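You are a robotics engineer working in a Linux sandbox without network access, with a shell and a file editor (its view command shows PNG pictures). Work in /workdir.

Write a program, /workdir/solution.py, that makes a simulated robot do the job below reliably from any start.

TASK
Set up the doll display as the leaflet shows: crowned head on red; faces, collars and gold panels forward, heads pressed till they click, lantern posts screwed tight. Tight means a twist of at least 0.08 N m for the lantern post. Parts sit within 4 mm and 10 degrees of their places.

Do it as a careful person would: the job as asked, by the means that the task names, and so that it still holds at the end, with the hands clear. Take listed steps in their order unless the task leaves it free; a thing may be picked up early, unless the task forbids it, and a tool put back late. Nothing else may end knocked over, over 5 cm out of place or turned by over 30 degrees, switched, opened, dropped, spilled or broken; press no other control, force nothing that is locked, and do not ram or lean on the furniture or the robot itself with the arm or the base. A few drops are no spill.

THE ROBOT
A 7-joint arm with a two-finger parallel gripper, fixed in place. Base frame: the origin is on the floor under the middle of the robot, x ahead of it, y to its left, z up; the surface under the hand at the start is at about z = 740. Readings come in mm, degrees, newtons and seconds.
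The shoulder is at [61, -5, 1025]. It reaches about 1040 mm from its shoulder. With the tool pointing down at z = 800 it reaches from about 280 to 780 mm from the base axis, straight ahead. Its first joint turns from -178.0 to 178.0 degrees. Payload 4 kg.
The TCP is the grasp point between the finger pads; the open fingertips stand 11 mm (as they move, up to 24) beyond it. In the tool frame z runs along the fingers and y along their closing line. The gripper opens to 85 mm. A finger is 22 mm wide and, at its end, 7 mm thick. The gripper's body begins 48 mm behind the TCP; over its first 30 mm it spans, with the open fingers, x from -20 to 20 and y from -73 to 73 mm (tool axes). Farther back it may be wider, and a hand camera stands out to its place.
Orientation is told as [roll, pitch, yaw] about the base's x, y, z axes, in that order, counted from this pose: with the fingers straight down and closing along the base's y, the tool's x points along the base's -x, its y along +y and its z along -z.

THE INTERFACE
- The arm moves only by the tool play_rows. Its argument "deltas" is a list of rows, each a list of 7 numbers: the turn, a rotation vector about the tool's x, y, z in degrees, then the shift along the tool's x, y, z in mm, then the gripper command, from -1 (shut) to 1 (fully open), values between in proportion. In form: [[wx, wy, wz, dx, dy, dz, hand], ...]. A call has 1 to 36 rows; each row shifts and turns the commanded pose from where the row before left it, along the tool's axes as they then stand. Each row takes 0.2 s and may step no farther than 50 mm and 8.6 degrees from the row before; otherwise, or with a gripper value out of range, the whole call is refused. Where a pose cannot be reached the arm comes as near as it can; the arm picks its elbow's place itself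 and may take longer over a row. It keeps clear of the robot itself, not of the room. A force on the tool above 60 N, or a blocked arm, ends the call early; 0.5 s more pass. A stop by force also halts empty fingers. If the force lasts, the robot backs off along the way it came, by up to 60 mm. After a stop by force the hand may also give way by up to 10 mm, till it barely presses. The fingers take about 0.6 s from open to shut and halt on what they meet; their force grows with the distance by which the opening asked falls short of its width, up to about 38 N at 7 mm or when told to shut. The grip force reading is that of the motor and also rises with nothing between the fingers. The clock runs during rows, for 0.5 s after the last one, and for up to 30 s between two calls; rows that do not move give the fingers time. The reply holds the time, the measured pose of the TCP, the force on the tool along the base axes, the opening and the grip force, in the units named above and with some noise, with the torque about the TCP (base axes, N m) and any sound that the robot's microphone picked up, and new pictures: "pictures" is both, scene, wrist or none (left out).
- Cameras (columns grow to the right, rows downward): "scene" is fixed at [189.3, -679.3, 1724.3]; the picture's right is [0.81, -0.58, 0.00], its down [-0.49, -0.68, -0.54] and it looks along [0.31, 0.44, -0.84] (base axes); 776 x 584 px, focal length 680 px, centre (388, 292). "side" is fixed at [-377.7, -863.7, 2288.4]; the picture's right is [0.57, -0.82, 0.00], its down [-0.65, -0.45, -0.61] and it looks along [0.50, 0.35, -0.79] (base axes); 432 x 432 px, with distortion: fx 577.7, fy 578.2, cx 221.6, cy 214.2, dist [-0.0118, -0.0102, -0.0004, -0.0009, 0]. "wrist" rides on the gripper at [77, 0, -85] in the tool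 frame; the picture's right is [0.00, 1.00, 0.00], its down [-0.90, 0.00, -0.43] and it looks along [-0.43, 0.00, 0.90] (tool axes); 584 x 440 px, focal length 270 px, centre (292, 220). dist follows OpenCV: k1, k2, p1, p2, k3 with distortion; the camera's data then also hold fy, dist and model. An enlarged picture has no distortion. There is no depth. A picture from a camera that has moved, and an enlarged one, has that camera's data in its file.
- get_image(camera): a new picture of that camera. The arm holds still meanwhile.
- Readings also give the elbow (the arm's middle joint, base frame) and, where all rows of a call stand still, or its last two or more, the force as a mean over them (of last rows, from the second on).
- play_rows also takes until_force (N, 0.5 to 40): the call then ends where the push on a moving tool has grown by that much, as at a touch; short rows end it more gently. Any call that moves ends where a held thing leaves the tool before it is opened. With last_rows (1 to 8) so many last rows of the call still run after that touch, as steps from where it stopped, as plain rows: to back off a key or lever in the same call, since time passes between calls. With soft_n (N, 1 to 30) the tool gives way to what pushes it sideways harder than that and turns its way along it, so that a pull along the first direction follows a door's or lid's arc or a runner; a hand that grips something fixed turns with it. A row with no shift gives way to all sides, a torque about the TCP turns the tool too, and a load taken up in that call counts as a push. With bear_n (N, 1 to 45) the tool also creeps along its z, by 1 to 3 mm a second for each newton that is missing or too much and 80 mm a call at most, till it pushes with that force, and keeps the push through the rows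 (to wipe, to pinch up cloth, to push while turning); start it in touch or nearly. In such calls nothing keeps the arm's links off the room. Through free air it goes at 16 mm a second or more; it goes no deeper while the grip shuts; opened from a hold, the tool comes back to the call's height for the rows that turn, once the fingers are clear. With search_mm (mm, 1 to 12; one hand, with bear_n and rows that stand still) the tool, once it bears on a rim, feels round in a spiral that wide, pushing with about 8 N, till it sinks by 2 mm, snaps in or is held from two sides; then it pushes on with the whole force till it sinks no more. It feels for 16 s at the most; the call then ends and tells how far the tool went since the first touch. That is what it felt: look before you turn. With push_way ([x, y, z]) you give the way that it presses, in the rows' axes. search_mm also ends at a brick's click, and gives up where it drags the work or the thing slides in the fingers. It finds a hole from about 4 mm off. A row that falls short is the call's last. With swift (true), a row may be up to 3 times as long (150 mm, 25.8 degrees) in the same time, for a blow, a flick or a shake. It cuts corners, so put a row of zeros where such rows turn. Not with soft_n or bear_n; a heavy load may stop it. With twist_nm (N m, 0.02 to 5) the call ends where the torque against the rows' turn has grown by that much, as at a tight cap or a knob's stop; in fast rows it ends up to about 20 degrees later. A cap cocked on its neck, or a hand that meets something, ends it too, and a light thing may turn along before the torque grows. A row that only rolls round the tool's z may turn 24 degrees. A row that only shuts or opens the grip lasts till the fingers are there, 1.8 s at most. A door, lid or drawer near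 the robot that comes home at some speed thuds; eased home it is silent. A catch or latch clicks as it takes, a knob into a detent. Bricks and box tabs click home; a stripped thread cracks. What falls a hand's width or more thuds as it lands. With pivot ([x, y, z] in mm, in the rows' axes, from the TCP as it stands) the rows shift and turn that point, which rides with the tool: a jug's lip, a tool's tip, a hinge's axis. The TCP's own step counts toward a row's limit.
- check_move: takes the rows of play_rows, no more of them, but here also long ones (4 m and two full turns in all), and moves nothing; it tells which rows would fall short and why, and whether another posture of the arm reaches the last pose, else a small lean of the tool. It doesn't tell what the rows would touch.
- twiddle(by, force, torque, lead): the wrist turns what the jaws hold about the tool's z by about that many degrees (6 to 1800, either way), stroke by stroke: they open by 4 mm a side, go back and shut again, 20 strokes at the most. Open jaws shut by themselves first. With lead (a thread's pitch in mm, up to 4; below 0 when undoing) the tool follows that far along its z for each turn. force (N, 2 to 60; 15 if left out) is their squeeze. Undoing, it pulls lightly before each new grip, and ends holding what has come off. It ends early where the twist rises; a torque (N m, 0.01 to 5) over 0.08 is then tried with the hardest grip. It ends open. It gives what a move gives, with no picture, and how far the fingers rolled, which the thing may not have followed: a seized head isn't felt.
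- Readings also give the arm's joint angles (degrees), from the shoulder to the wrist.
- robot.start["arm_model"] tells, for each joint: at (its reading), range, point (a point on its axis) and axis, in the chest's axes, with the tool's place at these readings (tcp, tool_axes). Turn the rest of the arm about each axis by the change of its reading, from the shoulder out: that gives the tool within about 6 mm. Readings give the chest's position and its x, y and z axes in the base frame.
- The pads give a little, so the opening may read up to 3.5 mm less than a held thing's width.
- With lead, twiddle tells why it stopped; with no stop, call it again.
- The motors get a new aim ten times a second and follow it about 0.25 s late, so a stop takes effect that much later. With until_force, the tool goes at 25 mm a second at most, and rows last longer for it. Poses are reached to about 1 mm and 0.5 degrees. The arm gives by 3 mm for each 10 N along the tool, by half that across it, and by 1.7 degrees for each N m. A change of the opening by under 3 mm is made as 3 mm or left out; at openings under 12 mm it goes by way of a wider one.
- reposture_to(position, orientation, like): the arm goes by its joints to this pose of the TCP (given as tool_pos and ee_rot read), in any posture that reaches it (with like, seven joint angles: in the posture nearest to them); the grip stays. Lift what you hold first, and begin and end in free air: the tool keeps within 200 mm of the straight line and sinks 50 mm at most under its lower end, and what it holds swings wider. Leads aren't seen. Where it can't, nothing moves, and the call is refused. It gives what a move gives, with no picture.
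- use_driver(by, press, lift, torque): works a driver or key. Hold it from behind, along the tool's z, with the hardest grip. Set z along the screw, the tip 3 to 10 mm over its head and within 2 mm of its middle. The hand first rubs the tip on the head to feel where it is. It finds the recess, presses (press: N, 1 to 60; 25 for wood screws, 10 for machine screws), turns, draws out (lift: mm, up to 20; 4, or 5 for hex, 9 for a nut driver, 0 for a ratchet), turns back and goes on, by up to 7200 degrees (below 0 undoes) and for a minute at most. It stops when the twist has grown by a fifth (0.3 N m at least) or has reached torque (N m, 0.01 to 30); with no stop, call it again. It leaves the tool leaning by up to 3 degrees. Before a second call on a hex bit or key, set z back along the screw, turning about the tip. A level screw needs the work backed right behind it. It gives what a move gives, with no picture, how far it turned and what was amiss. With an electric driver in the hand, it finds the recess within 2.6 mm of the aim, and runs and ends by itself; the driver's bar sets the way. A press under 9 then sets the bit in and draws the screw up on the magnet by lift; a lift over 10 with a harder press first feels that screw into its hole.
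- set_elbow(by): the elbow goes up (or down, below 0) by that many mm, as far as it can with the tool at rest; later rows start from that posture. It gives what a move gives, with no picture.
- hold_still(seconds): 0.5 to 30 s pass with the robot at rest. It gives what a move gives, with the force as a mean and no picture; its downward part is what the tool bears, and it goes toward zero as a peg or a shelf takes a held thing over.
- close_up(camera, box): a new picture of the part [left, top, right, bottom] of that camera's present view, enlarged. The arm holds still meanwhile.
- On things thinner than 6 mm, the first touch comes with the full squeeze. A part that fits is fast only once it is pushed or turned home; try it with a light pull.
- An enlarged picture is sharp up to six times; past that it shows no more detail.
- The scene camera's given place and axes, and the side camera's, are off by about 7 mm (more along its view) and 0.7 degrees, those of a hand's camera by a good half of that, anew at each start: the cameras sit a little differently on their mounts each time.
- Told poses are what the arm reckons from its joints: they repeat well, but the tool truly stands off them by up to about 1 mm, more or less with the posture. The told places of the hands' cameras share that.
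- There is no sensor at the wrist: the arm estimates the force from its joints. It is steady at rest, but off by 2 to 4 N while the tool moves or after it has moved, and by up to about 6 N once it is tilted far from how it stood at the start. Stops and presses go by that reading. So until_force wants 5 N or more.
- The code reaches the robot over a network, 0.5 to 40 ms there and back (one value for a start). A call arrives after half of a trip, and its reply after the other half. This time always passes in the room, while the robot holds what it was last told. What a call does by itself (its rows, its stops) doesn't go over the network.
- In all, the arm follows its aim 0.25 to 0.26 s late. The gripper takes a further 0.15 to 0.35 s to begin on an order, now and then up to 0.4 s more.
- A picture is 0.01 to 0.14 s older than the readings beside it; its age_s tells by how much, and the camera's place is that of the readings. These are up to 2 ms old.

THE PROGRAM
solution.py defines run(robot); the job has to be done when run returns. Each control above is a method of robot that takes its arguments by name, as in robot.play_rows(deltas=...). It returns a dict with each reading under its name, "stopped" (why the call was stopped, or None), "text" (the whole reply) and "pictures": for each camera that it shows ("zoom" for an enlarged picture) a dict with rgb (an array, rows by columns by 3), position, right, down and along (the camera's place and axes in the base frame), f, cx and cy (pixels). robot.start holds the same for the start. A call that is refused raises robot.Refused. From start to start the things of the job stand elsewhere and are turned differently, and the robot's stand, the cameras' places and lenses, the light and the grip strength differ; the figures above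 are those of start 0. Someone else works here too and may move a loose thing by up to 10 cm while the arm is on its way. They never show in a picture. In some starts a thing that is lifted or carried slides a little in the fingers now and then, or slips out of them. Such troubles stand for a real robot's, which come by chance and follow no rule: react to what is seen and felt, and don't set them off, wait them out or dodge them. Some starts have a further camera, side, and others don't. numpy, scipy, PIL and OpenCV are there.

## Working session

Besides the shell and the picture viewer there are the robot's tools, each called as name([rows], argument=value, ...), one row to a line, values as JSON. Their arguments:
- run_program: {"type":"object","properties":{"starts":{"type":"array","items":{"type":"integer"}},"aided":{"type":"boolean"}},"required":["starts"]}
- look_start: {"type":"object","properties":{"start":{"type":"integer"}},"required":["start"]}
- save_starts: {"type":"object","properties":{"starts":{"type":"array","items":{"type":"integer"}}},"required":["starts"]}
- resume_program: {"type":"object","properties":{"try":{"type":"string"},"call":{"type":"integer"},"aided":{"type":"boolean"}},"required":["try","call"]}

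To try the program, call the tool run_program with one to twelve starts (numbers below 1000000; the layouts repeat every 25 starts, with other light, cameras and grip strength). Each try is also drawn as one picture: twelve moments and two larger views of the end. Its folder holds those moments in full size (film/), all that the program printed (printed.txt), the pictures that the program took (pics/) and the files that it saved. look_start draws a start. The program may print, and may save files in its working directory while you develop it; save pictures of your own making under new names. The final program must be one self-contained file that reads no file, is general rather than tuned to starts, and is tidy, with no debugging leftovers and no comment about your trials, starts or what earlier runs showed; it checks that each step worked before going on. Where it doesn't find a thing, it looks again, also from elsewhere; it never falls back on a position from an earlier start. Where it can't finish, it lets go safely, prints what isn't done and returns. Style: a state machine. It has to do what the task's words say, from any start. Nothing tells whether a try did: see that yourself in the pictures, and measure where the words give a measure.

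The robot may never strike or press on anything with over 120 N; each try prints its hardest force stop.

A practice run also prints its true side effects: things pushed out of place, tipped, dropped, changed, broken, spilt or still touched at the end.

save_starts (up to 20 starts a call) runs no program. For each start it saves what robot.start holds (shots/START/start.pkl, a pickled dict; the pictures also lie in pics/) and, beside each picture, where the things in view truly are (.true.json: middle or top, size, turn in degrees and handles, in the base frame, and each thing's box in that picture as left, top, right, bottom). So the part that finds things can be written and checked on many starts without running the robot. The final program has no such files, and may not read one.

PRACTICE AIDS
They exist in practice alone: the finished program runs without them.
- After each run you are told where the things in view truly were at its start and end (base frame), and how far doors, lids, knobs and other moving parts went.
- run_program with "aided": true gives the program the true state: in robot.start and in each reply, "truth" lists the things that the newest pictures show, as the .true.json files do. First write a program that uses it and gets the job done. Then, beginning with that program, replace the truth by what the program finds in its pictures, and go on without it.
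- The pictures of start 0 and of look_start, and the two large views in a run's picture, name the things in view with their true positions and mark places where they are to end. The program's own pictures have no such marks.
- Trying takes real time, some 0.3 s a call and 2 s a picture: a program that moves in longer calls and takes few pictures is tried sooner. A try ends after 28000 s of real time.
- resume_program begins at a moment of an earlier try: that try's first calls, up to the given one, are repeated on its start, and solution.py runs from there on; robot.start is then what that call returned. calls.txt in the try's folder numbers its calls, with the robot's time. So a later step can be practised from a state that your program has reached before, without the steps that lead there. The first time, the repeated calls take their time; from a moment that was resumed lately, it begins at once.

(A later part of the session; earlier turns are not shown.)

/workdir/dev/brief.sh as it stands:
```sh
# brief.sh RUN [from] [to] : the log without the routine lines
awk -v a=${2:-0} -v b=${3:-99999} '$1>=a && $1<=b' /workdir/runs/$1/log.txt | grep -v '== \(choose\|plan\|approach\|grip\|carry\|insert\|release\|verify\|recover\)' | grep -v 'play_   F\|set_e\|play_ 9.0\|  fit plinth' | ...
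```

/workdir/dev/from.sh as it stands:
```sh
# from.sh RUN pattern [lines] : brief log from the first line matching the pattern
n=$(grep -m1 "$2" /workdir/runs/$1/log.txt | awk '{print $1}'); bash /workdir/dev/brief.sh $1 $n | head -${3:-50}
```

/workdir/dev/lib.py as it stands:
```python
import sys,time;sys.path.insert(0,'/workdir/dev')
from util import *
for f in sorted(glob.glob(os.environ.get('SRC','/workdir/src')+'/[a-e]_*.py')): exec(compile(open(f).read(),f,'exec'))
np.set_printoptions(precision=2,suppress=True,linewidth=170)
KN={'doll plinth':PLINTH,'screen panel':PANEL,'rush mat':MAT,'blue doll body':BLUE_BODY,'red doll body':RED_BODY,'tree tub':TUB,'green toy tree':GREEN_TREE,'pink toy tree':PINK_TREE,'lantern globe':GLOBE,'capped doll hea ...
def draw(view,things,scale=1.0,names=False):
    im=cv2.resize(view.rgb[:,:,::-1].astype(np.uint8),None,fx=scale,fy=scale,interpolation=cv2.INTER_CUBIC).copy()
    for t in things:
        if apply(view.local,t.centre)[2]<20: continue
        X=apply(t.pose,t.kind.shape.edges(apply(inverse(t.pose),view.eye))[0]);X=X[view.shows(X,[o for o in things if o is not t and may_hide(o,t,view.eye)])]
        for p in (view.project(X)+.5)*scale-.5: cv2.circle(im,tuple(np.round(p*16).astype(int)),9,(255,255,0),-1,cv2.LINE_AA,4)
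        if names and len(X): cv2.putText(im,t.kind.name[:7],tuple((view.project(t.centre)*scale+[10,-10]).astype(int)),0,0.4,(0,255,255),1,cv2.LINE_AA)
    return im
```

run_program(starts=[107,109,115,116,117,118,119,123,133,111,120,121])

```text
start 107: the program ran to its end; ended at 692 s after 409 calls; force stops 0; side effects: none; picture: runs/031_start107/film.png
truly, at the start (base frame, mm): doll plinth middle [645.0, 107.0, 768.0], turned -17.0 degrees; screen panel middle [591.0, 338.0, 806.0], turned -96.0 degrees; screen panel middle [641.0, 332.0, 806.0], turned -96.0 degrees; screen panel middle [690.0, 327.0, 806.0], turned -96.0 degrees; rush mat middle [435.0, 346.0, 747.0], turned 16.0 degrees; blue doll body middle [582.0, 501.0, 761.0], turned -59.0 degrees; tree tub middle [545.0, -374.0, 753.0], turned -61.0 degrees; green toy tree middle [647.0, -319.0, 775.0], turned 115.0 degrees; lantern globe middle [732.0, -325.0, 757.0], turned 14.0 degrees; rush mat middle [467.0, 472.0, 747.0], turned 70.0 degrees; red doll body middle [407.0, 218.0, 761.0], turned -15.0 degrees; tree tub middle [422.0, -338.0, 753.0], turned -125.0 degrees; pink toy tree middle [428.0, -110.0, 775.0], turned 153.0 degrees; lantern globe middle [421.0, -211.0, 757.0], turned 178.0 degrees; capped doll head middle [730.0, -244.0, 754.0], turned 91.0 degrees; lantern post middle [517.0, -221.0, 752.0], turned -127.0 degrees
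truly, at the end (base frame, mm): doll plinth middle [645.0, 107.0, 768.0], turned -18.0 degrees; screen panel middle [591.0, 338.0, 806.0], turned -96.0 degrees; screen panel middle [641.0, 332.0, 806.0], turned -96.0 degrees; screen panel middle [690.0, 327.0, 806.0], turned -96.0 degrees; rush mat middle [688.0, 102.0, 771.0], turned -17.0 degrees; blue doll body middle [608.0, 127.0, 799.0], turned -18.0 degrees; tree tub middle [549.0, 74.0, 777.0], turned -17.0 degrees; green toy tree middle [647.0, -319.0, 775.0], turned 115.0 degrees; lantern globe middle [732.0, -325.0, 757.0], turned 14.0 degrees; rush mat middle [608.0, 127.0, 771.0], turned -18.0 degrees; red doll body middle [688.0, 102.0, 799.0], turned -18.0 degrees; tree tub middle [705.0, 25.0, 777.0], turned -81.0 degrees; pink toy tree middle [428.0, -110.0, 775.0], turned 153.0 degrees; lantern globe middle [421.0, -211.0, 757.0], turned 178.0 degrees; capped doll head middle [608.0, 127.0, 840.0], turned -17.0 degrees; lantern post middle [770.0, 59.0, 806.0], turned -108.0 degrees
crowned head: there is no room to grasp it
crowned head: there is no room to grasp it
crowned head: there is no room to grasp it
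crowned head: there is no room to grasp it
crowned head: there is no room to grasp it
crowned head: there is no room to grasp it
crowned head: there is no room to grasp it
crowned head: there is no room to grasp it
crowned head: there is no room to grasp it
crowned head: there is no room to grasp it
Not done: crowned head, lantern globe, lantern globe, green tree, pink tree, screen panel, screen panel, screen panel

start 109: the program ran to its end; ended at 788 s after 519 calls; force stops 0; side effects: none; picture: runs/031_start109/film.png
truly, at the start (base frame, mm): doll plinth middle [549.0, 46.0, 768.0], turned -7.0 degrees; screen panel middle [680.0, 279.0, 806.0], turned -96.0 degrees; screen panel middle [730.0, 274.0, 806.0], turned -96.0 degrees; screen panel middle [780.0, 268.0, 806.0], turned -96.0 degrees; rush mat middle [492.0, 270.0, 747.0], turned -49.0 degrees; blue doll body middle [522.0, 421.0, 761.0], turned -154.0 degrees; tree tub middle [744.0, -104.0, 753.0], turned -7.0 degrees; green toy tree middle [759.0, 143.0, 775.0], turned 108.0 degrees; lantern globe middle [395.0, -293.0, 757.0], turned -134.0 degrees; rush mat middle [678.0, 402.0, 747.0], turned 143.0 degrees; red doll body middle [403.0, 228.0, 761.0], turned -97.0 degrees; tree tub middle [538.0, -108.0, 753.0], turned 102.0 degrees; pink toy tree middle [658.0, -284.0, 775.0], turned 47.0 degrees; lantern globe middle [423.0, -123.0, 757.0], turned 36.0 degrees; capped doll head middle [632.0, -350.0, 754.0], turned 175.0 degrees; lantern post middle [739.0, -293.0, 752.0], turned 44.0 degrees
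truly, at the end (base frame, mm): doll plinth middle [547.0, 47.0, 768.0], turned -7.0 degrees; screen panel middle [466.0, 113.0, 826.0], turned 13.0 degrees; screen panel middle [556.0, 119.0, 826.0], turned -7.0 degrees; screen panel middle [641.0, 91.0, 826.0], turned -28.0 degrees; rush mat middle [590.0, 49.0, 771.0], turned -7.0 degrees; blue doll body middle [506.0, 60.0, 799.0], turned -5.0 degrees; tree tub middle [458.0, -2.0, 777.0], turned 11.0 degrees; green toy tree middle [459.0, -2.0, 809.0], turned 178.0 degrees; lantern globe middle [414.0, 56.0, 845.0], turned -86.0 degrees; rush mat middle [506.0, 60.0, 771.0], turned -8.0 degrees; red doll body middle [590.0, 49.0, 799.0], turned -7.0 degrees; tree tub middle [621.0, -23.0, 777.0], turned 117.0 degrees; pink toy tree middle [621.0, -23.0, 809.0], turned 59.0 degrees; lantern globe middle [678.0, 22.0, 845.0], turned -13.0 degrees; capped doll head middle [506.0, 60.0, 840.0], turned -7.0 degrees; lantern post middle [414.0, 56.0, 806.0], turned -58.0 degrees
The display is set up.

start 115: the program ran to its end; ended at 991 s after 635 calls; force stops 0; side effects: none; picture: runs/031_start115/film.png
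truly, at the start (base frame, mm): doll plinth middle [719.0, -21.0, 768.0], turned -156.0 degrees; screen panel middle [663.0, 203.0, 806.0], turned -72.0 degrees; screen panel middle [710.0, 219.0, 806.0], turned -72.0 degrees; screen panel middle [757.0, 235.0, 806.0], turned -72.0 degrees; rush mat middle [420.0, -155.0, 747.0], turned 9.0 degrees; blue doll body middle [423.0, 131.0, 761.0], turned 46.0 degrees; tree tub middle [652.0, -458.0, 753.0], turned 71.0 degrees; green toy tree middle [504.0, -222.0, 775.0], turned 38.0 degrees; lantern globe middle [498.0, 27.0, 757.0], turned 93.0 degrees; rush mat middle [525.0, 385.0, 747.0], turned 17.0 degrees; red doll body middle [480.0, 232.0, 761.0], turned 77.0 degrees; tree tub middle [447.0, -429.0, 753.0], turned -176.0 degrees; pink toy tree middle [648.0, -214.0, 775.0], turned 45.0 degrees; lantern globe middle [414.0, -30.0, 757.0], turned 134.0 degrees; capped doll head middle [335.0, -326.0, 754.0], turned -140.0 degrees; lantern post middle [524.0, -423.0, 752.0], turned 71.0 degrees
truly, at the end (base frame, mm): doll plinth middle [720.0, -19.0, 768.0], turned -157.0 degrees; screen panel middle [663.0, 203.0, 806.0], turned -72.0 degrees; screen panel middle [710.0, 219.0, 806.0], turned -72.0 degrees; screen panel middle [757.0, 235.0, 806.0], turned -72.0 degrees; rush mat middle [684.0, -42.0, 771.0], turned 23.0 degrees; blue doll body middle [762.0, -10.0, 799.0], turned -157.0 degrees; tree tub middle [772.0, 68.0, 777.0], turned 119.0 degrees; green toy tree middle [504.0, -222.0, 775.0], turned 38.0 degrees; lantern globe middle [498.0, 27.0, 757.0], turned 93.0 degrees; rush mat middle [761.0, -10.0, 771.0], turned 23.0 degrees; red doll body middle [684.0, -43.0, 799.0], turned -159.0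 degrees; tree tub middle [621.0, 5.0, 777.0], turned -130.0 degrees; pink toy tree middle [648.0, -214.0, 775.0], turned 45.0 degrees; lantern globe middle [414.0, -30.0, 757.0], turned 134.0 degrees; capped doll head middle [763.0, -10.0, 840.0], turned -156.0 degrees; lantern post middle [839.0, 40.0, 806.0], turned -136.0 degrees
lantern post: it slipped out of the fingers
crowned head: it slipped out of the fingers
crowned head: it or the plinth was not found
crowned head: it or the plinth was not found
crowned head: it or the plinth was not found
crowned head: it or the plinth was not found
crowned head: it or the plinth was not found
crowned head: it or the plinth was not found
crowned head: it or the plinth was not found
crowned head: it or the plinth was not found
crowned head: it or the plinth was not found
Not done: crowned head, lantern globe, lantern globe, green tree, pink tree, screen panel, screen panel, screen panel

start 116: the program ran to its end; ended at 817 s after 520 calls; force stops 0; side effects: none; picture: runs/031_start116/film.png
truly, at the start (base frame, mm): doll plinth middle [596.0, 11.0, 768.0], turned -91.0 degrees; screen panel middle [595.0, 287.0, 806.0], turned -106.0 degrees; screen panel middle [643.0, 273.0, 806.0], turned -106.0 degrees; screen panel middle [691.0, 259.0, 806.0], turned -106.0 degrees; rush mat middle [374.0, 258.0, 747.0], turned -87.0 degrees; blue doll body middle [427.0, 110.0, 761.0], turned -79.0 degrees; tree tub middle [421.0, -149.0, 753.0], turned -148.0 degrees; green toy tree middle [612.0, -349.0, 775.0], turned 21.0 degrees; lantern globe middle [431.0, -52.0, 757.0], turned -101.0 degrees; rush mat middle [482.0, 376.0, 747.0], turned -162.0 degrees; red doll body middle [347.0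, 135.0, 761.0], turned 129.0 degrees; tree tub middle [350.0, 13.0, 753.0], turned -178.0 degrees; pink toy tree middle [421.0, 21.0, 775.0], turned 57.0 degrees; lantern globe middle [472.0, -290.0, 757.0], turned -7.0 degrees; capped doll head middle [581.0, -450.0, 754.0], turned -22.0 degrees; lantern post middle [388.0, -372.0, 751.0], turned -58.0 degrees
truly, at the end (base frame, mm): doll plinth middle [595.0, 11.0, 768.0], turned -91.0 degrees; screen panel middle [649.0, -78.0, 826.0], turned -111.0 degrees; screen panel middle [667.0, 10.0, 826.0], turned -91.0 degrees; screen panel middle [652.0, 99.0, 826.0], turned -71.0 degrees; rush mat middle [602.0, -30.0, 771.0], turned 89.0 degrees; blue doll body middle [604.0, 53.0, 799.0], turned -91.0 degrees; tree tub middle [536.0, 95.0, 777.0], turned -117.0 degrees; green toy tree middle [536.0, 94.0, 809.0], turned 60.0 degrees; lantern globe middle [584.0, -121.0, 845.0], turned -52.0 degrees; rush mat middle [604.0, 53.0, 771.0], turned -91.0 degrees; red doll body middle [602.0, -31.0, 799.0], turned -92.0 degrees; tree tub middle [533.0, -69.0, 777.0], turned -178.0 degrees; pink toy tree middle [532.0, -69.0, 809.0], turned 56.0 degrees; lantern globe middle [589.0, 144.0, 845.0], turned 37.0 degrees; capped doll head middle [604.0, 53.0, 840.0], turned -92.0 degrees; lantern post middle [589.0, 145.0, 806.0], turned -62.0 degrees
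The display is set up.

start 117: the program ran to its end; ended at 506 s after 290 calls; force stops 0; side effects: none; picture: runs/031_start117/film.png
truly, at the start (base frame, mm): doll plinth middle [618.0, 72.0, 768.0], turned -95.0 degrees; screen panel middle [575.0, 328.0, 806.0], turned -97.0 degrees; screen panel middle [625.0, 322.0, 806.0], turned -97.0 degrees; screen panel middle [674.0, 316.0, 806.0], turned -97.0 degrees; rush mat middle [422.0, 482.0, 747.0], turned 137.0 degrees; blue doll body middle [415.0, 241.0, 761.0], turned 108.0 degrees; tree tub middle [437.0, -307.0, 753.0], turned -132.0 degrees; green toy tree middle [675.0, -323.0, 775.0], turned -118.0 degrees; lantern globe middle [475.0, -395.0, 757.0], turned -140.0 degrees; rush mat middle [841.0, 117.0, 747.0], turned -101.0 degrees; red doll body middle [423.0, 4.0, 761.0], turned 19.0 degrees; tree tub middle [511.0, -137.0, 753.0], turned -78.0 degrees; pink toy tree middle [412.0, -68.0, 775.0], turned 177.0 degrees; lantern globe middle [495.0, -220.0, 757.0], turned -100.0 degrees; capped doll head middle [538.0, -303.0, 754.0], turned -143.0 degrees; lantern post middle [414.0, -170.0, 752.0], turned -124.0 degrees
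truly, at the end (base frame, mm): doll plinth middle [617.0, 71.0, 768.0], turned -95.0 degrees; screen panel middle [575.0, 328.0, 806.0], turned -97.0 degrees; screen panel middle [625.0, 322.0, 806.0], turned -97.0 degrees; screen panel middle [674.0, 316.0, 806.0], turned -97.0 degrees; rush mat middle [510.0, -35.0, 767.0], turned -58.0 degrees; blue doll body middle [415.0, 241.0, 761.0], turned 108.0 degrees; tree tub middle [565.0, 158.0, 777.0], turned -79.0 degrees; green toy tree middle [675.0, -323.0, 775.0], turned -118.0 degrees; lantern globe middle [475.0, -395.0, 757.0], turned -140.0 degrees; rush mat middle [629.0, 113.0, 771.0], turned -95.0 degrees; red doll body middle [423.0, 4.0, 761.0], turned 19.0 degrees; tree tub middle [550.0, -5.0, 777.0], turned -64.0 degrees; pink toy tree middle [412.0, -68.0, 775.0], turned 177.0 degrees; lantern globe middle [495.0, -220.0, 757.0], turned -100.0 degrees; capped doll head middle [538.0, -303.0, 754.0], turned -143.0 degrees; lantern post middle [598.0, -60.0, 806.0], turned 87.0 degrees
mat: it slipped out of the fingers
mat: there is no room to grasp it
mat: there is no room to grasp it
mat: there is no room to grasp it
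mat: there is no room to grasp it
mat: there is no room to grasp it
mat: there is no room to grasp it
mat: there is no room to grasp it
mat: there is no room to grasp it
mat: there is no room to grasp it
Not done: mat, blue body, red body, capped head, crowned head, lantern globe, lantern globe, green tree, pink tree, screen panel, screen panel, screen panel

start 118: the program ran to its end; ended at 803 s after 545 calls; force stops 0; side effects: none; picture: runs/031_start118/film.png
truly, at the start (base frame, mm): doll plinth middle [665.0, -43.0, 768.0], turned -88.0 degrees; screen panel middle [646.0, 258.0, 806.0], turned -81.0 degrees; screen panel middle [695.0, 266.0, 806.0], turned -81.0 degrees; screen panel middle [745.0, 273.0, 806.0], turned -81.0 degrees; rush mat middle [878.0, 11.0, 747.0], turned -148.0 degrees; blue doll body middle [543.0, 332.0, 761.0], turned -10.0 degrees; tree tub middle [830.0, -101.0, 753.0], turned -32.0 degrees; green toy tree middle [468.0, -442.0, 775.0], turned -94.0 degrees; lantern globe middle [426.0, -195.0, 757.0], turned -148.0 degrees; rush mat middle [481.0, 70.0, 747.0], turned 152.0 degrees; red doll body middle [560.0, 243.0, 761.0], turned 78.0 degrees; tree tub middle [557.0, -300.0, 753.0], turned -137.0 degrees; pink toy tree middle [508.0, -177.0, 775.0], turned 128.0 degrees; lantern globe middle [626.0, -469.0, 757.0], turned 144.0 degrees; capped doll head middle [462.0, -36.0, 754.0], turned 37.0 degrees; lantern post middle [533.0, -69.0, 752.0], turned 65.0 degrees
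truly, at the end (base frame, mm): doll plinth middle [664.0, -43.0, 768.0], turned -88.0 degrees; screen panel middle [717.0, 47.0, 826.0], turned -68.0 degrees; screen panel middle [735.0, -40.0, 826.0], turned -88.0 degrees; screen panel middle [723.0, -129.0, 826.0], turned -108.0 degrees; rush mat middle [671.0, -1.0, 771.0], turned -88.0 degrees; blue doll body middle [671.0, -1.0, 799.0], turned -88.0 degrees; tree tub middle [601.0, 37.0, 777.0], turned 45.0 degrees; green toy tree middle [602.0, 37.0, 809.0], turned -45.0 degrees; lantern globe middle [660.0, -177.0, 845.0], turned -135.0 degrees; rush mat middle [673.0, -85.0, 771.0], turned 92.0 degrees; red doll body middle [673.0, -85.0, 799.0], turned -89.0 degrees; tree tub middle [607.0, -127.0, 777.0], turned -124.0 degrees; pink toy tree middle [607.0, -127.0, 809.0], turned 144.0 degrees; lantern globe middle [651.0, 89.0, 845.0], turned -153.0 degrees; capped doll head middle [671.0, -1.0, 840.0], turned -88.0 degrees; lantern post middle [651.0, 90.0, 806.0], turned 134.0 degrees
The display is set up.

start 119: the program ran to its end; ended at 953 s after 593 calls; force stops 0; side effects: none; picture: runs/031_start119/film.png
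truly, at the start (base frame, mm): doll plinth middle [630.0, -210.0, 768.0], turned -179.0 degrees; screen panel middle [485.0, -45.0, 806.0], turned -91.0 degrees; screen panel middle [535.0, -46.0, 806.0], turned -91.0 degrees; screen panel middle [585.0, -47.0, 806.0], turned -91.0 degrees; rush mat middle [700.0, -55.0, 747.0], turned -77.0 degrees; blue doll body middle [525.0, 88.0, 761.0], turned -13.0 degrees; tree tub middle [365.0, -215.0, 753.0], turned -80.0 degrees; green toy tree middle [574.0, -676.0, 775.0], turned 127.0 degrees; lantern globe middle [417.0, -441.0, 757.0], turned 136.0 degrees; rush mat middle [372.0, 86.0, 747.0], turned -24.0 degrees; red doll body middle [381.0, -142.0, 761.0], turned 126.0 degrees; tree tub middle [603.0, -372.0, 753.0], turned -142.0 degrees; pink toy tree middle [394.0, -563.0, 775.0], turned 108.0 degrees; lantern globe middle [339.0, -749.0, 757.0], turned -133.0 degrees; capped doll head middle [505.0, -383.0, 754.0], turned -131.0 degrees; lantern post middle [280.0, -480.0, 751.0], turned 161.0 degrees
truly, at the end (base frame, mm): doll plinth middle [630.0, -209.0, 768.0], turned -180.0 degrees; screen panel middle [542.0, -266.0, 826.0], turned 161.0 degrees; screen panel middle [630.0, -279.0, 827.0], turned -180.0 degrees; screen panel middle [718.0, -265.0, 826.0], turned -160.0 degrees; rush mat middle [672.0, -217.0, 771.0], turned 0.0 degrees; blue doll body middle [672.0, -217.0, 799.0], turned -180.0 degrees; tree tub middle [548.0, -150.0, 777.0], turned -99.0 degrees; green toy tree middle [713.0, -149.0, 809.0], turned 107.0 degrees; lantern globe middle [497.0, -202.0, 845.0], turned 165.0 degrees; rush mat middle [588.0, -217.0, 771.0], turned 0.0 degrees; red doll body middle [588.0,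 -218.0, 799.0], turned 179.0 degrees; tree tub middle [712.0, -149.0, 777.0], turned -112.0 degrees; pink toy tree middle [548.0, -150.0, 809.0], turned 83.0 degrees; lantern globe middle [764.0, -201.0, 845.0], turned -79.0 degrees; capped doll head middle [673.0, -217.0, 840.0], turned -178.0 degrees; lantern post middle [497.0, -202.0, 806.0], turned -132.0 degrees
the tub has been moved
The display is set up.

start 123: the program ran to its end; ended at 1062 s after 728 calls; force stops 0; side effects: none; picture: runs/031_start123/film.png
truly, at the start (base frame, mm): doll plinth middle [598.0, 62.0, 768.0], turned -91.0 degrees; screen panel middle [673.0, 302.0, 806.0], turned -77.0 degrees; screen panel middle [722.0, 313.0, 806.0], turned -77.0 degrees; screen panel middle [770.0, 324.0, 806.0], turned -77.0 degrees; rush mat middle [537.0, 303.0, 747.0], turned -125.0 degrees; blue doll body middle [511.0, 531.0, 761.0], turned 109.0 degrees; tree tub middle [485.0, -246.0, 753.0], turned -89.0 degrees; green toy tree middle [458.0, 46.0, 775.0], turned -176.0 degrees; lantern globe middle [379.0, 24.0, 757.0], turned -44.0 degrees; rush mat middle [418.0, 137.0, 747.0], turned 153.0 degrees; red doll body middle [566.0, 416.0, 761.0], turned 101.0 degrees; tree tub middle [432.0, -133.0, 753.0], turned 7.0 degrees; pink toy tree middle [764.0, -38.0, 775.0], turned -18.0 degrees; lantern globe middle [550.0, -314.0, 757.0], turned 150.0 degrees; capped doll head middle [725.0, -264.0, 754.0], turned 50.0 degrees; lantern post middle [395.0, -244.0, 751.0], turned 142.0 degrees
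truly, at the end (base frame, mm): doll plinth middle [597.0, 62.0, 768.0], turned -91.0 degrees; screen panel middle [472.0, 293.0, 802.0], turned -76.0 degrees; screen panel middle [668.0, 61.0, 826.0], turned -91.0 degrees; screen panel middle [654.0, 149.0, 826.0], turned -71.0 degrees; rush mat middle [606.0, 105.0, 771.0], turned -91.0 degrees; blue doll body middle [606.0, 104.0, 799.0], turned -91.0 degrees; tree tub middle [538.0, 145.0, 777.0], turned -42.0 degrees; green toy tree middle [537.0, 145.0, 809.0], turned -171.0 degrees; lantern globe middle [587.0, -70.0, 845.0], turned -15.0 degrees; rush mat middle [604.0, 21.0, 771.0], turned -91.0 degrees; red doll body middle [604.0, 20.0, 799.0], turned -91.0 degrees; tree tub middle [536.0, -18.0, 777.0], turned 23.0 degrees; pink toy tree middle [536.0, -18.0, 809.0], turned -23.0 degrees; lantern globe middle [591.0, 196.0, 845.0], turned -158.0 degrees; capped doll head middle [606.0, 104.0, 840.0], turned -91.0 degrees; lantern post middle [591.0, 196.0, 806.0], turned -86.0 degrees
screen panel: it did not go into its place
screen panel: there is no room to lean it
screen panel: there is no room to lean it
screen panel: it did not go into its place
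screen panel: it did not go into its place
screen panel: it did not go into its place
screen panel: it did not go into its place
screen panel: it did not go into its place
screen panel: it did not go into its place
screen panel: it did not go into its place
Not done: screen panel

start 133: the program ran to its end; ended at 826 s after 513 calls; force stops 0; side effects: none; picture: runs/031_start133/film.png
truly, at the start (base frame, mm): doll plinth middle [484.0, 301.0, 768.0], turned -45.0 degrees; screen panel middle [255.0, 453.0, 806.0], turned -35.0 degrees; screen panel middle [284.0, 493.0, 806.0], turned -35.0 degrees; screen panel middle [313.0, 534.0, 806.0], turned -35.0 degrees; rush mat middle [617.0, 574.0, 747.0], turned -104.0 degrees; blue doll body middle [268.0, 329.0, 761.0], turned 41.0 degrees; tree tub middle [669.0, 447.0, 753.0], turned 28.0 degrees; green toy tree middle [613.0, 417.0, 775.0], turned 35.0 degrees; lantern globe middle [294.0, 214.0, 757.0], turned 65.0 degrees; rush mat middle [138.0, 559.0, 747.0], turned 29.0 degrees; red doll body middle [415.0, 78.0, 761.0], turned -99.0 degrees; tree tub middle [723.0, -26.0, 753.0], turned -80.0 degrees; pink toy tree middle [591.0, 77.0, 775.0], turned -116.0 degrees; lantern globe middle [529.0, 42.0, 757.0], turned -51.0 degrees; capped doll head middle [500.0, 98.0, 754.0], turned -4.0 degrees; lantern post middle [508.0, -29.0, 752.0], turned -154.0 degrees
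truly, at the end (base frame, mm): doll plinth middle [484.0, 301.0, 768.0], turned -45.0 degrees; screen panel middle [461.0, 403.0, 826.0], turned -25.0 degrees; screen panel middle [535.0, 352.0, 826.0], turned -45.0 degrees; screen panel middle [585.0, 279.0, 826.0], turned -65.0 degrees; rush mat middle [460.0, 336.0, 771.0], turned -45.0 degrees; blue doll body middle [460.0, 337.0, 799.0], turned -45.0 degrees; tree tub middle [384.0, 317.0, 777.0], turned -42.0 degrees; green toy tree middle [384.0, 317.0, 809.0], turned 48.0 degrees; lantern globe middle [573.0, 202.0, 845.0], turned 80.0 degrees; rush mat middle [520.0, 277.0, 771.0], turned -45.0 degrees; red doll body middle [519.0, 277.0, 799.0], turned -45.0 degrees; tree tub middle [499.0, 200.0, 777.0], turned -51.0 degrees; pink toy tree middle [499.0, 200.0, 809.0], turned -94.0 degrees; lantern globe middle [384.0, 389.0, 845.0], turned -9.0 degrees; capped doll head middle [460.0, 337.0, 840.0], turned -45.0 degrees; lantern post middle [572.0, 201.0, 806.0], turned 120.0 degrees
The display is set up.

start 111: the program ran to its end; ended at 856 s after 535 calls; force stops 0; side effects: none; picture: runs/031_start111/film.png
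truly, at the start (base frame, mm): doll plinth middle [605.0, -30.0, 768.0], turned -90.0 degrees; screen panel middle [555.0, 266.0, 806.0], turned -111.0 degrees; screen panel middle [601.0, 248.0, 806.0], turned -111.0 degrees; screen panel middle [648.0, 230.0, 806.0], turned -111.0 degrees; rush mat middle [448.0, 302.0, 747.0], turned 42.0 degrees; blue doll body middle [522.0, 442.0, 761.0], turned -144.0 degrees; tree tub middle [758.0, -110.0, 753.0], turned -92.0 degrees; green toy tree middle [384.0, -335.0, 775.0], turned 150.0 degrees; lantern globe middle [478.0, -461.0, 757.0], turned 87.0 degrees; rush mat middle [455.0, 85.0, 747.0], turned 50.0 degrees; red doll body middle [422.0, -19.0, 761.0], turned -143.0 degrees; tree tub middle [476.0, -325.0, 753.0], turned -99.0 degrees; pink toy tree middle [785.0, 9.0, 775.0], turned 7.0 degrees; lantern globe middle [472.0, -258.0, 757.0], turned -44.0 degrees; capped doll head middle [375.0, -264.0, 754.0], turned -19.0 degrees; lantern post middle [754.0, -400.0, 752.0], turned -90.0 degrees
truly, at the end (base frame, mm): doll plinth middle [605.0, -29.0, 768.0], turned -90.0 degrees; screen panel middle [661.0, 59.0, 826.0], turned -70.0 degrees; screen panel middle [674.0, -29.0, 827.0], turned -90.0 degrees; screen panel middle [658.0, -117.0, 827.0], turned -110.0 degrees; rush mat middle [613.0, 13.0, 771.0], turned 90.0 degrees; blue doll body middle [613.0, 13.0, 799.0], turned -91.0 degrees; tree tub middle [545.0, 53.0, 777.0], turned -70.0 degrees; green toy tree middle [545.0, 53.0, 809.0], turned -156.0 degrees; lantern globe middle [597.0, 104.0, 845.0], turned 141.0 degrees; rush mat middle [613.0, -71.0, 771.0], turned -90.0 degrees; red doll body middle [613.0, -72.0, 799.0], turned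 -90.0 degrees; tree tub middle [545.0, -111.0, 777.0], turned -68.0 degrees; pink toy tree middle [545.0, -111.0, 809.0], turned -89.0 degrees; lantern globe middle [597.0, -163.0, 845.0], turned -26.0 degrees; capped doll head middle [613.0, 13.0, 840.0], turned -90.0 degrees; lantern post middle [597.0, 104.0, 806.0], turned -113.0 degrees
the lantern globe has been moved
The display is set up.

start 120: the program ran to its end; ended at 890 s after 551 calls; force stops 0; side effects: none; picture: runs/031_start120/film.png
truly, at the start (base frame, mm): doll plinth middle [491.0, 375.0, 768.0], turned -43.0 degrees; screen panel middle [279.0, 521.0, 806.0], turned -46.0 degrees; screen panel middle [316.0, 555.0, 806.0], turned -46.0 degrees; screen panel middle [352.0, 590.0, 806.0], turned -46.0 degrees; rush mat middle [423.0, 670.0, 747.0], turned 133.0 degrees; blue doll body middle [138.0, 397.0, 761.0], turned 102.0 degrees; tree tub middle [362.0, 244.0, 753.0], turned 175.0 degrees; green toy tree middle [664.0, -34.0, 775.0], turned 71.0 degrees; lantern globe middle [461.0, 90.0, 757.0], turned 86.0 degrees; rush mat middle [256.0, 391.0, 747.0], turned -112.0 degrees; red doll body middle [330.0, 321.0, 761.0], turned 113.0 degrees; tree tub middle [709.0, 462.0, 753.0], turned -70.0 degrees; pink toy tree middle [738.0, 19.0, 775.0], turned -48.0 degrees; lantern globe middle [446.0, 207.0, 757.0], turned -168.0 degrees; capped doll head middle [607.0, 138.0, 754.0], turned 27.0 degrees; lantern post middle [837.0, 89.0, 752.0], turned -47.0 degrees
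truly, at the end (base frame, mm): doll plinth middle [490.0, 375.0, 768.0], turned -43.0 degrees; screen panel middle [464.0, 477.0, 826.0], turned -24.0 degrees; screen panel middle [539.0, 428.0, 826.0], turned -43.0 degrees; screen panel middle [593.0, 355.0, 826.0], turned -64.0 degrees; rush mat middle [465.0, 410.0, 771.0], turned 137.0 degrees; blue doll body middle [465.0, 410.0, 799.0], turned -43.0 degrees; tree tub middle [508.0, 276.0, 777.0], turned 172.0 degrees; green toy tree middle [389.0, 388.0, 809.0], turned 128.0 degrees; lantern globe middle [582.0, 278.0, 845.0], turned 103.0 degrees; rush mat middle [526.0, 353.0, 771.0], turned 137.0 degrees; red doll body middle [526.0, 352.0, 799.0], turned -43.0 degrees; tree tub middle [389.0, 388.0, 777.0], turned -116.0 degrees; pink toy tree middle [508.0, 276.0, 809.0], turned -24.0 degrees; lantern globe middle [388.0, 460.0, 845.0], turned -133.0 degrees; capped doll head middle [465.0, 410.0, 840.0], turned -43.0 degrees; lantern post middle [388.0, 461.0, 806.0], turned -88.0 degrees
tub: the fingers did not close on it as they should
the tub has been moved
The display is set up.

start 121: the program ran to its end; ended at 743 s after 490 calls; force stops 0; side effects: none; picture: runs/031_start121/film.png
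truly, at the start (base frame, mm): doll plinth middle [764.0, 40.0, 768.0], turned -156.0 degrees; screen panel middle [519.0, 271.0, 806.0], turned -76.0 degrees; screen panel middle [567.0, 283.0, 806.0], turned -76.0 degrees; screen panel middle [616.0, 295.0, 806.0], turned -76.0 degrees; rush mat middle [741.0, 242.0, 747.0], turned 135.0 degrees; blue doll body middle [403.0, 291.0, 761.0], turned -11.0 degrees; tree tub middle [543.0, 113.0, 753.0], turned -83.0 degrees; green toy tree middle [746.0, -168.0, 775.0], turned 25.0 degrees; lantern globe middle [526.0, -33.0, 757.0], turned -60.0 degrees; rush mat middle [478.0, 419.0, 747.0], turned -61.0 degrees; red doll body middle [426.0, 110.0, 761.0], turned 160.0 degrees; tree tub middle [534.0, -111.0, 753.0], turned 4.0 degrees; pink toy tree middle [602.0, -166.0, 775.0], turned -60.0 degrees; lantern globe middle [427.0, -26.0, 757.0], turned -32.0 degrees; capped doll head middle [484.0, -184.0, 754.0], turned -47.0 degrees; lantern post middle [532.0, -281.0, 752.0], turned 30.0 degrees
truly, at the end (base frame, mm): doll plinth middle [763.0, 41.0, 768.0], turned -157.0 degrees; screen panel middle [519.0, 271.0, 806.0], turned -76.0 degrees; screen panel middle [567.0, 283.0, 806.0], turned -76.0 degrees; screen panel middle [616.0, 295.0, 806.0], turned -76.0 degrees; rush mat middle [805.0, 50.0, 771.0], turned -157.0 degrees; blue doll body middle [671.0, -6.0, 790.0], turned -175.0 degrees; tree tub middle [814.0, 128.0, 777.0], turned 4.0 degrees; green toy tree middle [746.0, -168.0, 775.0], turned 25.0 degrees; lantern globe middle [526.0, -33.0, 757.0], turned -60.0 degrees; rush mat middle [728.0, 17.0, 771.0], turned -157.0 degrees; red doll body middle [728.0, 16.0, 799.0], turned -156.0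 degrees; tree tub middle [664.0, 63.0, 777.0], turned 16.0 degrees; pink toy tree middle [602.0, -166.0, 775.0], turned -60.0 degrees; lantern globe middle [427.0, -26.0, 757.0], turned -32.0 degrees; capped doll head middle [673.0, -53.0, 795.0], turned -174.0 degrees; lantern post middle [638.0, -5.0, 806.0], turned -98.0 degrees
capped head: it did not click
capped head: it found no way there; nothing moved
capped head: it found no way there; nothing moved
capped head: it found no way there; nothing moved
capped head: it found no way there; nothing moved
capped head: it found no way there; nothing moved
capped head: it found no way there; nothing moved
capped head: it found no way there; nothing moved
capped head: it found no way there; nothing moved
capped head: it found no way there; nothing moved
it found no way there; nothing moved
Not done: capped head, crowned head, lantern globe, lantern globe, green tree, pink tree, screen panel, screen panel, screen panel
```

```bash
cd /workdir; bash dev/from.sh 031_start121 "plan capped" 60
```

```text
 406 635 fit red body q=0.91 [-0.1 0 -1. 0.3 -0.1 0.5]
 406 635 plan plinth w 29.4 gaps (51.4, 51.4) cost 10.1 tilt 39 54 cpu 0.1
 408 639 best_fit capped head q=0.71 [1.7 0.2 -0.6 -1.6 -0.5 -0.3]
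 409 639 pinpoint capped head q=0.79 [0.9 -0.4 0.6 -1.4 0.1 0.2]
 409 639 plan plinth w 29.4 gaps (51.4, 51.4) cost 9.0 tilt 31 60 cpu 0.1
 411 641 best_fit capped head q=0.73 [-0.3 -0.1 -0.4 1. -0.3 0.4]
 412 641 pinpoint capped head q=0.8 [0.3 -0.1 0.3 -0.5 0.2 0.4]
 419 659 best_fit plinth q=0.77 [1.2 0 0 0 0 -0.2]
 420 659 fit_held capped head q=0.72 [0.3 0.3 -0.8 -0.5 -0.3 0.2]
 423 662 7.0 [-0.5 -0.4 13.4 0.3 0.3 0 ] F [0.9, -0.7, -2.3] gap 28.9 
 427 666 7.0 [-2.1 -0.2 7.7 -0.3 -0.1 0.4] F [0.4, -0.5, 0.3] gap 28.9 
 428 668 7.0 [-2.6 0 7.6 -0.3 -0.1 0.4] F [0.3, -0.8, -1.1] gap 28.9 
 429 669 12.0 [-4. -0.1 7. -0.2 0.8 0.5] F [-2.6, 0.0, 9.5] gap 28.9 
 429 671 == press capped head
 430 671 18 [-5.9 1. -0.9 0 1.4 0.4] F [0.5, -0.3, 14.5] gap 28.9 
 432 674 24 [-6.5 0.3 -8. 0 1.7 0.4] F [-0.7, -0.5, 18.0] gap 28.9 
 434 677 30 [-7.5 -0.7 -9.1 0 2.6 0.6] F [-3.6, -0.4, 28.8] gap 28.9 
 435 680 !! Trouble('it did not click') 
 437 684 == unwind capped head
 440 689 !! Refused('it found no way there; nothing moved') Traceback (most recent call last):
 440 689 !! Refused('it found no way there; nothing moved') Traceback (most recent call last):
 441 690 == unwind capped head
 444 692 !! Refused('it found no way there; nothing moved') Traceback (most recent call last):
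 444 692 !! Refused('it found no way there; nothing moved') Traceback (most recent call last):
 445 694 == unwind capped head
 448 696 !! Refused('it found no way there; nothing moved') Traceback (most recent call last):
 448 696 !! Refused('it found no way there; nothing moved') Traceback (most recent call last):
 449 697 == unwind capped head
 452 700 !! Refused('it found no way there; nothing moved') Traceback (most recent call last):
 452 700 !! Refused('it found no way there; nothing moved') Traceback (most recent call last):
 453 701 == unwind capped head
 456 704 !! Refused('it found no way there; nothing moved') Traceback (most recent call last):
 456 704 !! Refused('it found no way there; nothing moved') Traceback (most recent call last):
 457 705 == unwind capped head
 460 708 !! Refused('it found no way there; nothing moved') Traceback (most recent call last):
 460 708 !! Refused('it found no way there; nothing moved') Traceback (most recent call last):
 461 709 == unwind capped head
 464 711 !! Refused('it found no way there; nothing moved') Traceback (most recent call last):
 464 711 !! Refused('it found no way there; nothing moved') Traceback (most recent call last):
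 465 713 == unwind capped head
 468 715 !! Refused('it found no way there; nothing moved') Traceback (most recent call last):
 468 715 !! Refused('it found no way there; nothing moved') Traceback (most recent call last):
 469 716 == unwind capped head
 472 719 !! Refused('it found no way there; nothing moved') Traceback (most recent call last):
 472 719 !! Refused('it found no way there; nothing moved') Traceback (most recent call last):
 472 719 == give_up capped head
 472 719 == unwind capped head
 475 722 !! Refused('it found no way there; nothing moved') Traceback (most recent call last):
 476 722 7.0 [106.4 -32.2 216.7 -0.5 -5.2 -28.4] F [0.7, -0.3, -1.0] gap 28.9 
 477 729 7.0 [106.3 -32.6 71.7 -0.5 -5.1 -28.4] F [1.4, 0.5, -1.6] gap 28.9 
 478 737 7.0 [105.5 -32.9 19.2 -0.5 -5.1 -28.4] F [0.6, 0.3, -2.6] gap 28.9 
 480 743 == report capped head
 480 743 end real 894 cpu 43
```

View /workdir/runs/031_start121/film.png

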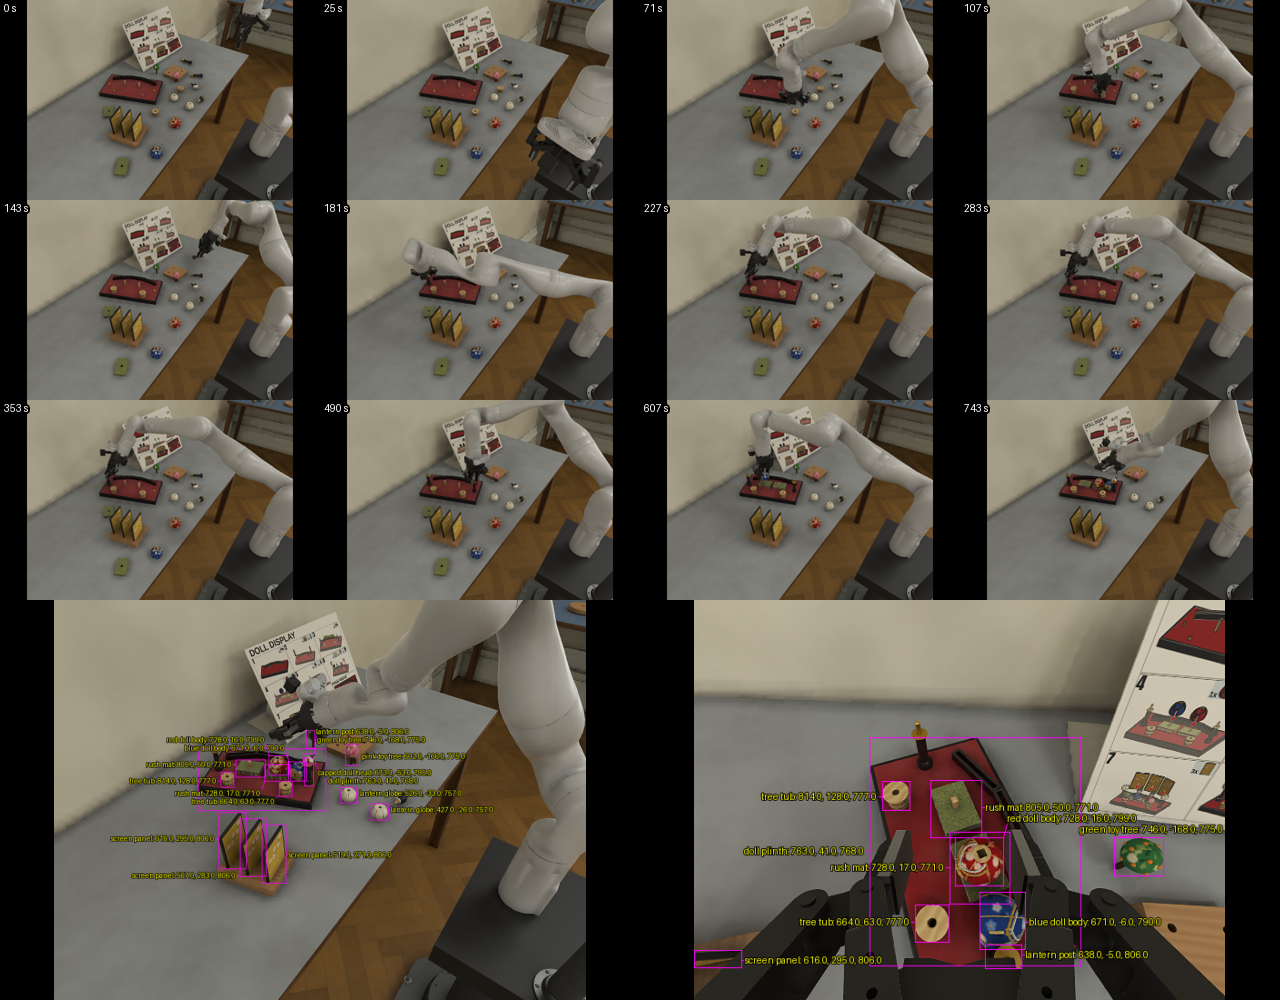

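```bash
cd /workdir && awk '$1>=409 && $1<=445' runs/031_start121/log.txt | grep -v "^ *File\|^ *\^\|^    " | cut -c1-190 | head -50; python dev/show.py 031_start121 3 0.8 412 419 420
```

```text
 409   639   pinpoint capped head q=0.79 view [409] moved [ 0.9 -0.4  0.6 -1.4  0.1  0.2]
 409   639 == plan capped head
 409   639   plan plinth w 29.4 gaps (51.4, 51.4) cost 9.0 tilt 31 60 cpu 0.1
 409   639 == approach capped head
 411   641   best_fit capped head q=0.73 view [411] moved [-0.3 -0.1 -0.4  1.  -0.3  0.4]
 412   641   pinpoint capped head q=0.8 view [412] moved [ 0.3 -0.1  0.3 -0.5  0.2  0.4]
 412   641 == grip capped head
 414   643     play_ 9.0  F [0.4, 0.1, -1.0] Tz -0.24 gap 52.0 q3 15.2   
 415   644     play_   F [0.1, 0.1, -1.1] Tz -0.24 gap 28.9 q3 15.2   
 416   647 == carry capped head
 418   654     set_e   F [1.5, -1.1, -2.1] Tz 0.2 gap 28.9 q3 -47.8 [-38  63 -48  92  52  -8   5]  
 419   659   best_fit plinth q=0.77 view [419] moved [ 1.2 -0.   0.  -0.  -0.  -0.2]
 420   659   fit_held capped head q=0.72 view [420] moved [ 0.3  0.3 -0.8 -0.5 -0.3  0.2]
 420   659 == insert capped head
 423   662     play_ 7.0 [-0.5 -0.4 13.4  0.3  0.3 -0. ] F [0.9, -0.7, -2.3] Tz 0.26 gap 28.9 q3 -46.9   stopped in row 5: the force on the tool changed by
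 427   666     play_ 7.0 [-2.1 -0.2  7.7 -0.3 -0.1  0.4] F [0.4, -0.5, 0.3] Tz 0.33 gap 28.9 q3 -49.1   stopped in row 7: the force on the tool changed by
 428   668     play_ 7.0 [-2.6 -0.   7.6 -0.3 -0.1  0.4] F [0.3, -0.8, -1.1] Tz 0.26 gap 28.9 q3 -49.1   stopped in row 5: the force on the tool changed by
 429   669     play_ 12.0 [-4.  -0.1  7.  -0.2  0.8  0.5] F [-2.6, 0.0, 9.5] Tz 0.11 gap 28.9 q3 -48.5   
 429   671 == press capped head
 430   671     play_ 18 [-5.9  1.  -0.9  0.   1.4  0.4] F [0.5, -0.3, 14.5] Tz 0.4 gap 28.9 q3 -47.4   
 432   674     play_ 24 [-6.5  0.3 -8.  -0.   1.7  0.4] F [-0.7, -0.5, 18.0] Tz 0.27 gap 28.9 q3 -46.5   
 434   677     play_ 30 [-7.5 -0.7 -9.1 -0.   2.6  0.6] F [-3.6, -0.4, 28.8] Tz 0.37 gap 28.9 q3 -46.2   
 435   680   !! Trouble('it did not click') 
 435   680 == recover capped head
 436   680     set_e   F [-3.4, -1.4, 26.5] Tz 0.43 gap 28.9 q3 -7.2 [-16  58  -7  91  64 -39 -27]  
 437   684 == unwind capped head
 440   689   !! Refused('it found no way there; nothing moved') Traceback (most recent call last):
 440   689   !! Refused('it found no way there; nothing moved') Traceback (most recent call last):
 440   689 == recover capped head
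 441   689     set_e   F [0.7, 0.0, -1.5] Tz 0.15 gap 28.9 q3 52.9 [  46   12   53   92  152  -29 -157]  
 441   690 == unwind capped head
 444   692   !! Refused('it found no way there; nothing moved') Traceback (most recent call last):
 444   692   !! Refused('it found no way there; nothing moved') Traceback (most recent call last):
 444   692 == recover capped head
 445   692     set_e   F [1.9, -0.5, -2.1] Tz 0.19 gap 28.9 q3 59.0 [  52   11   59   94  150  -28 -154]  
 445   694 == unwind capped head
```

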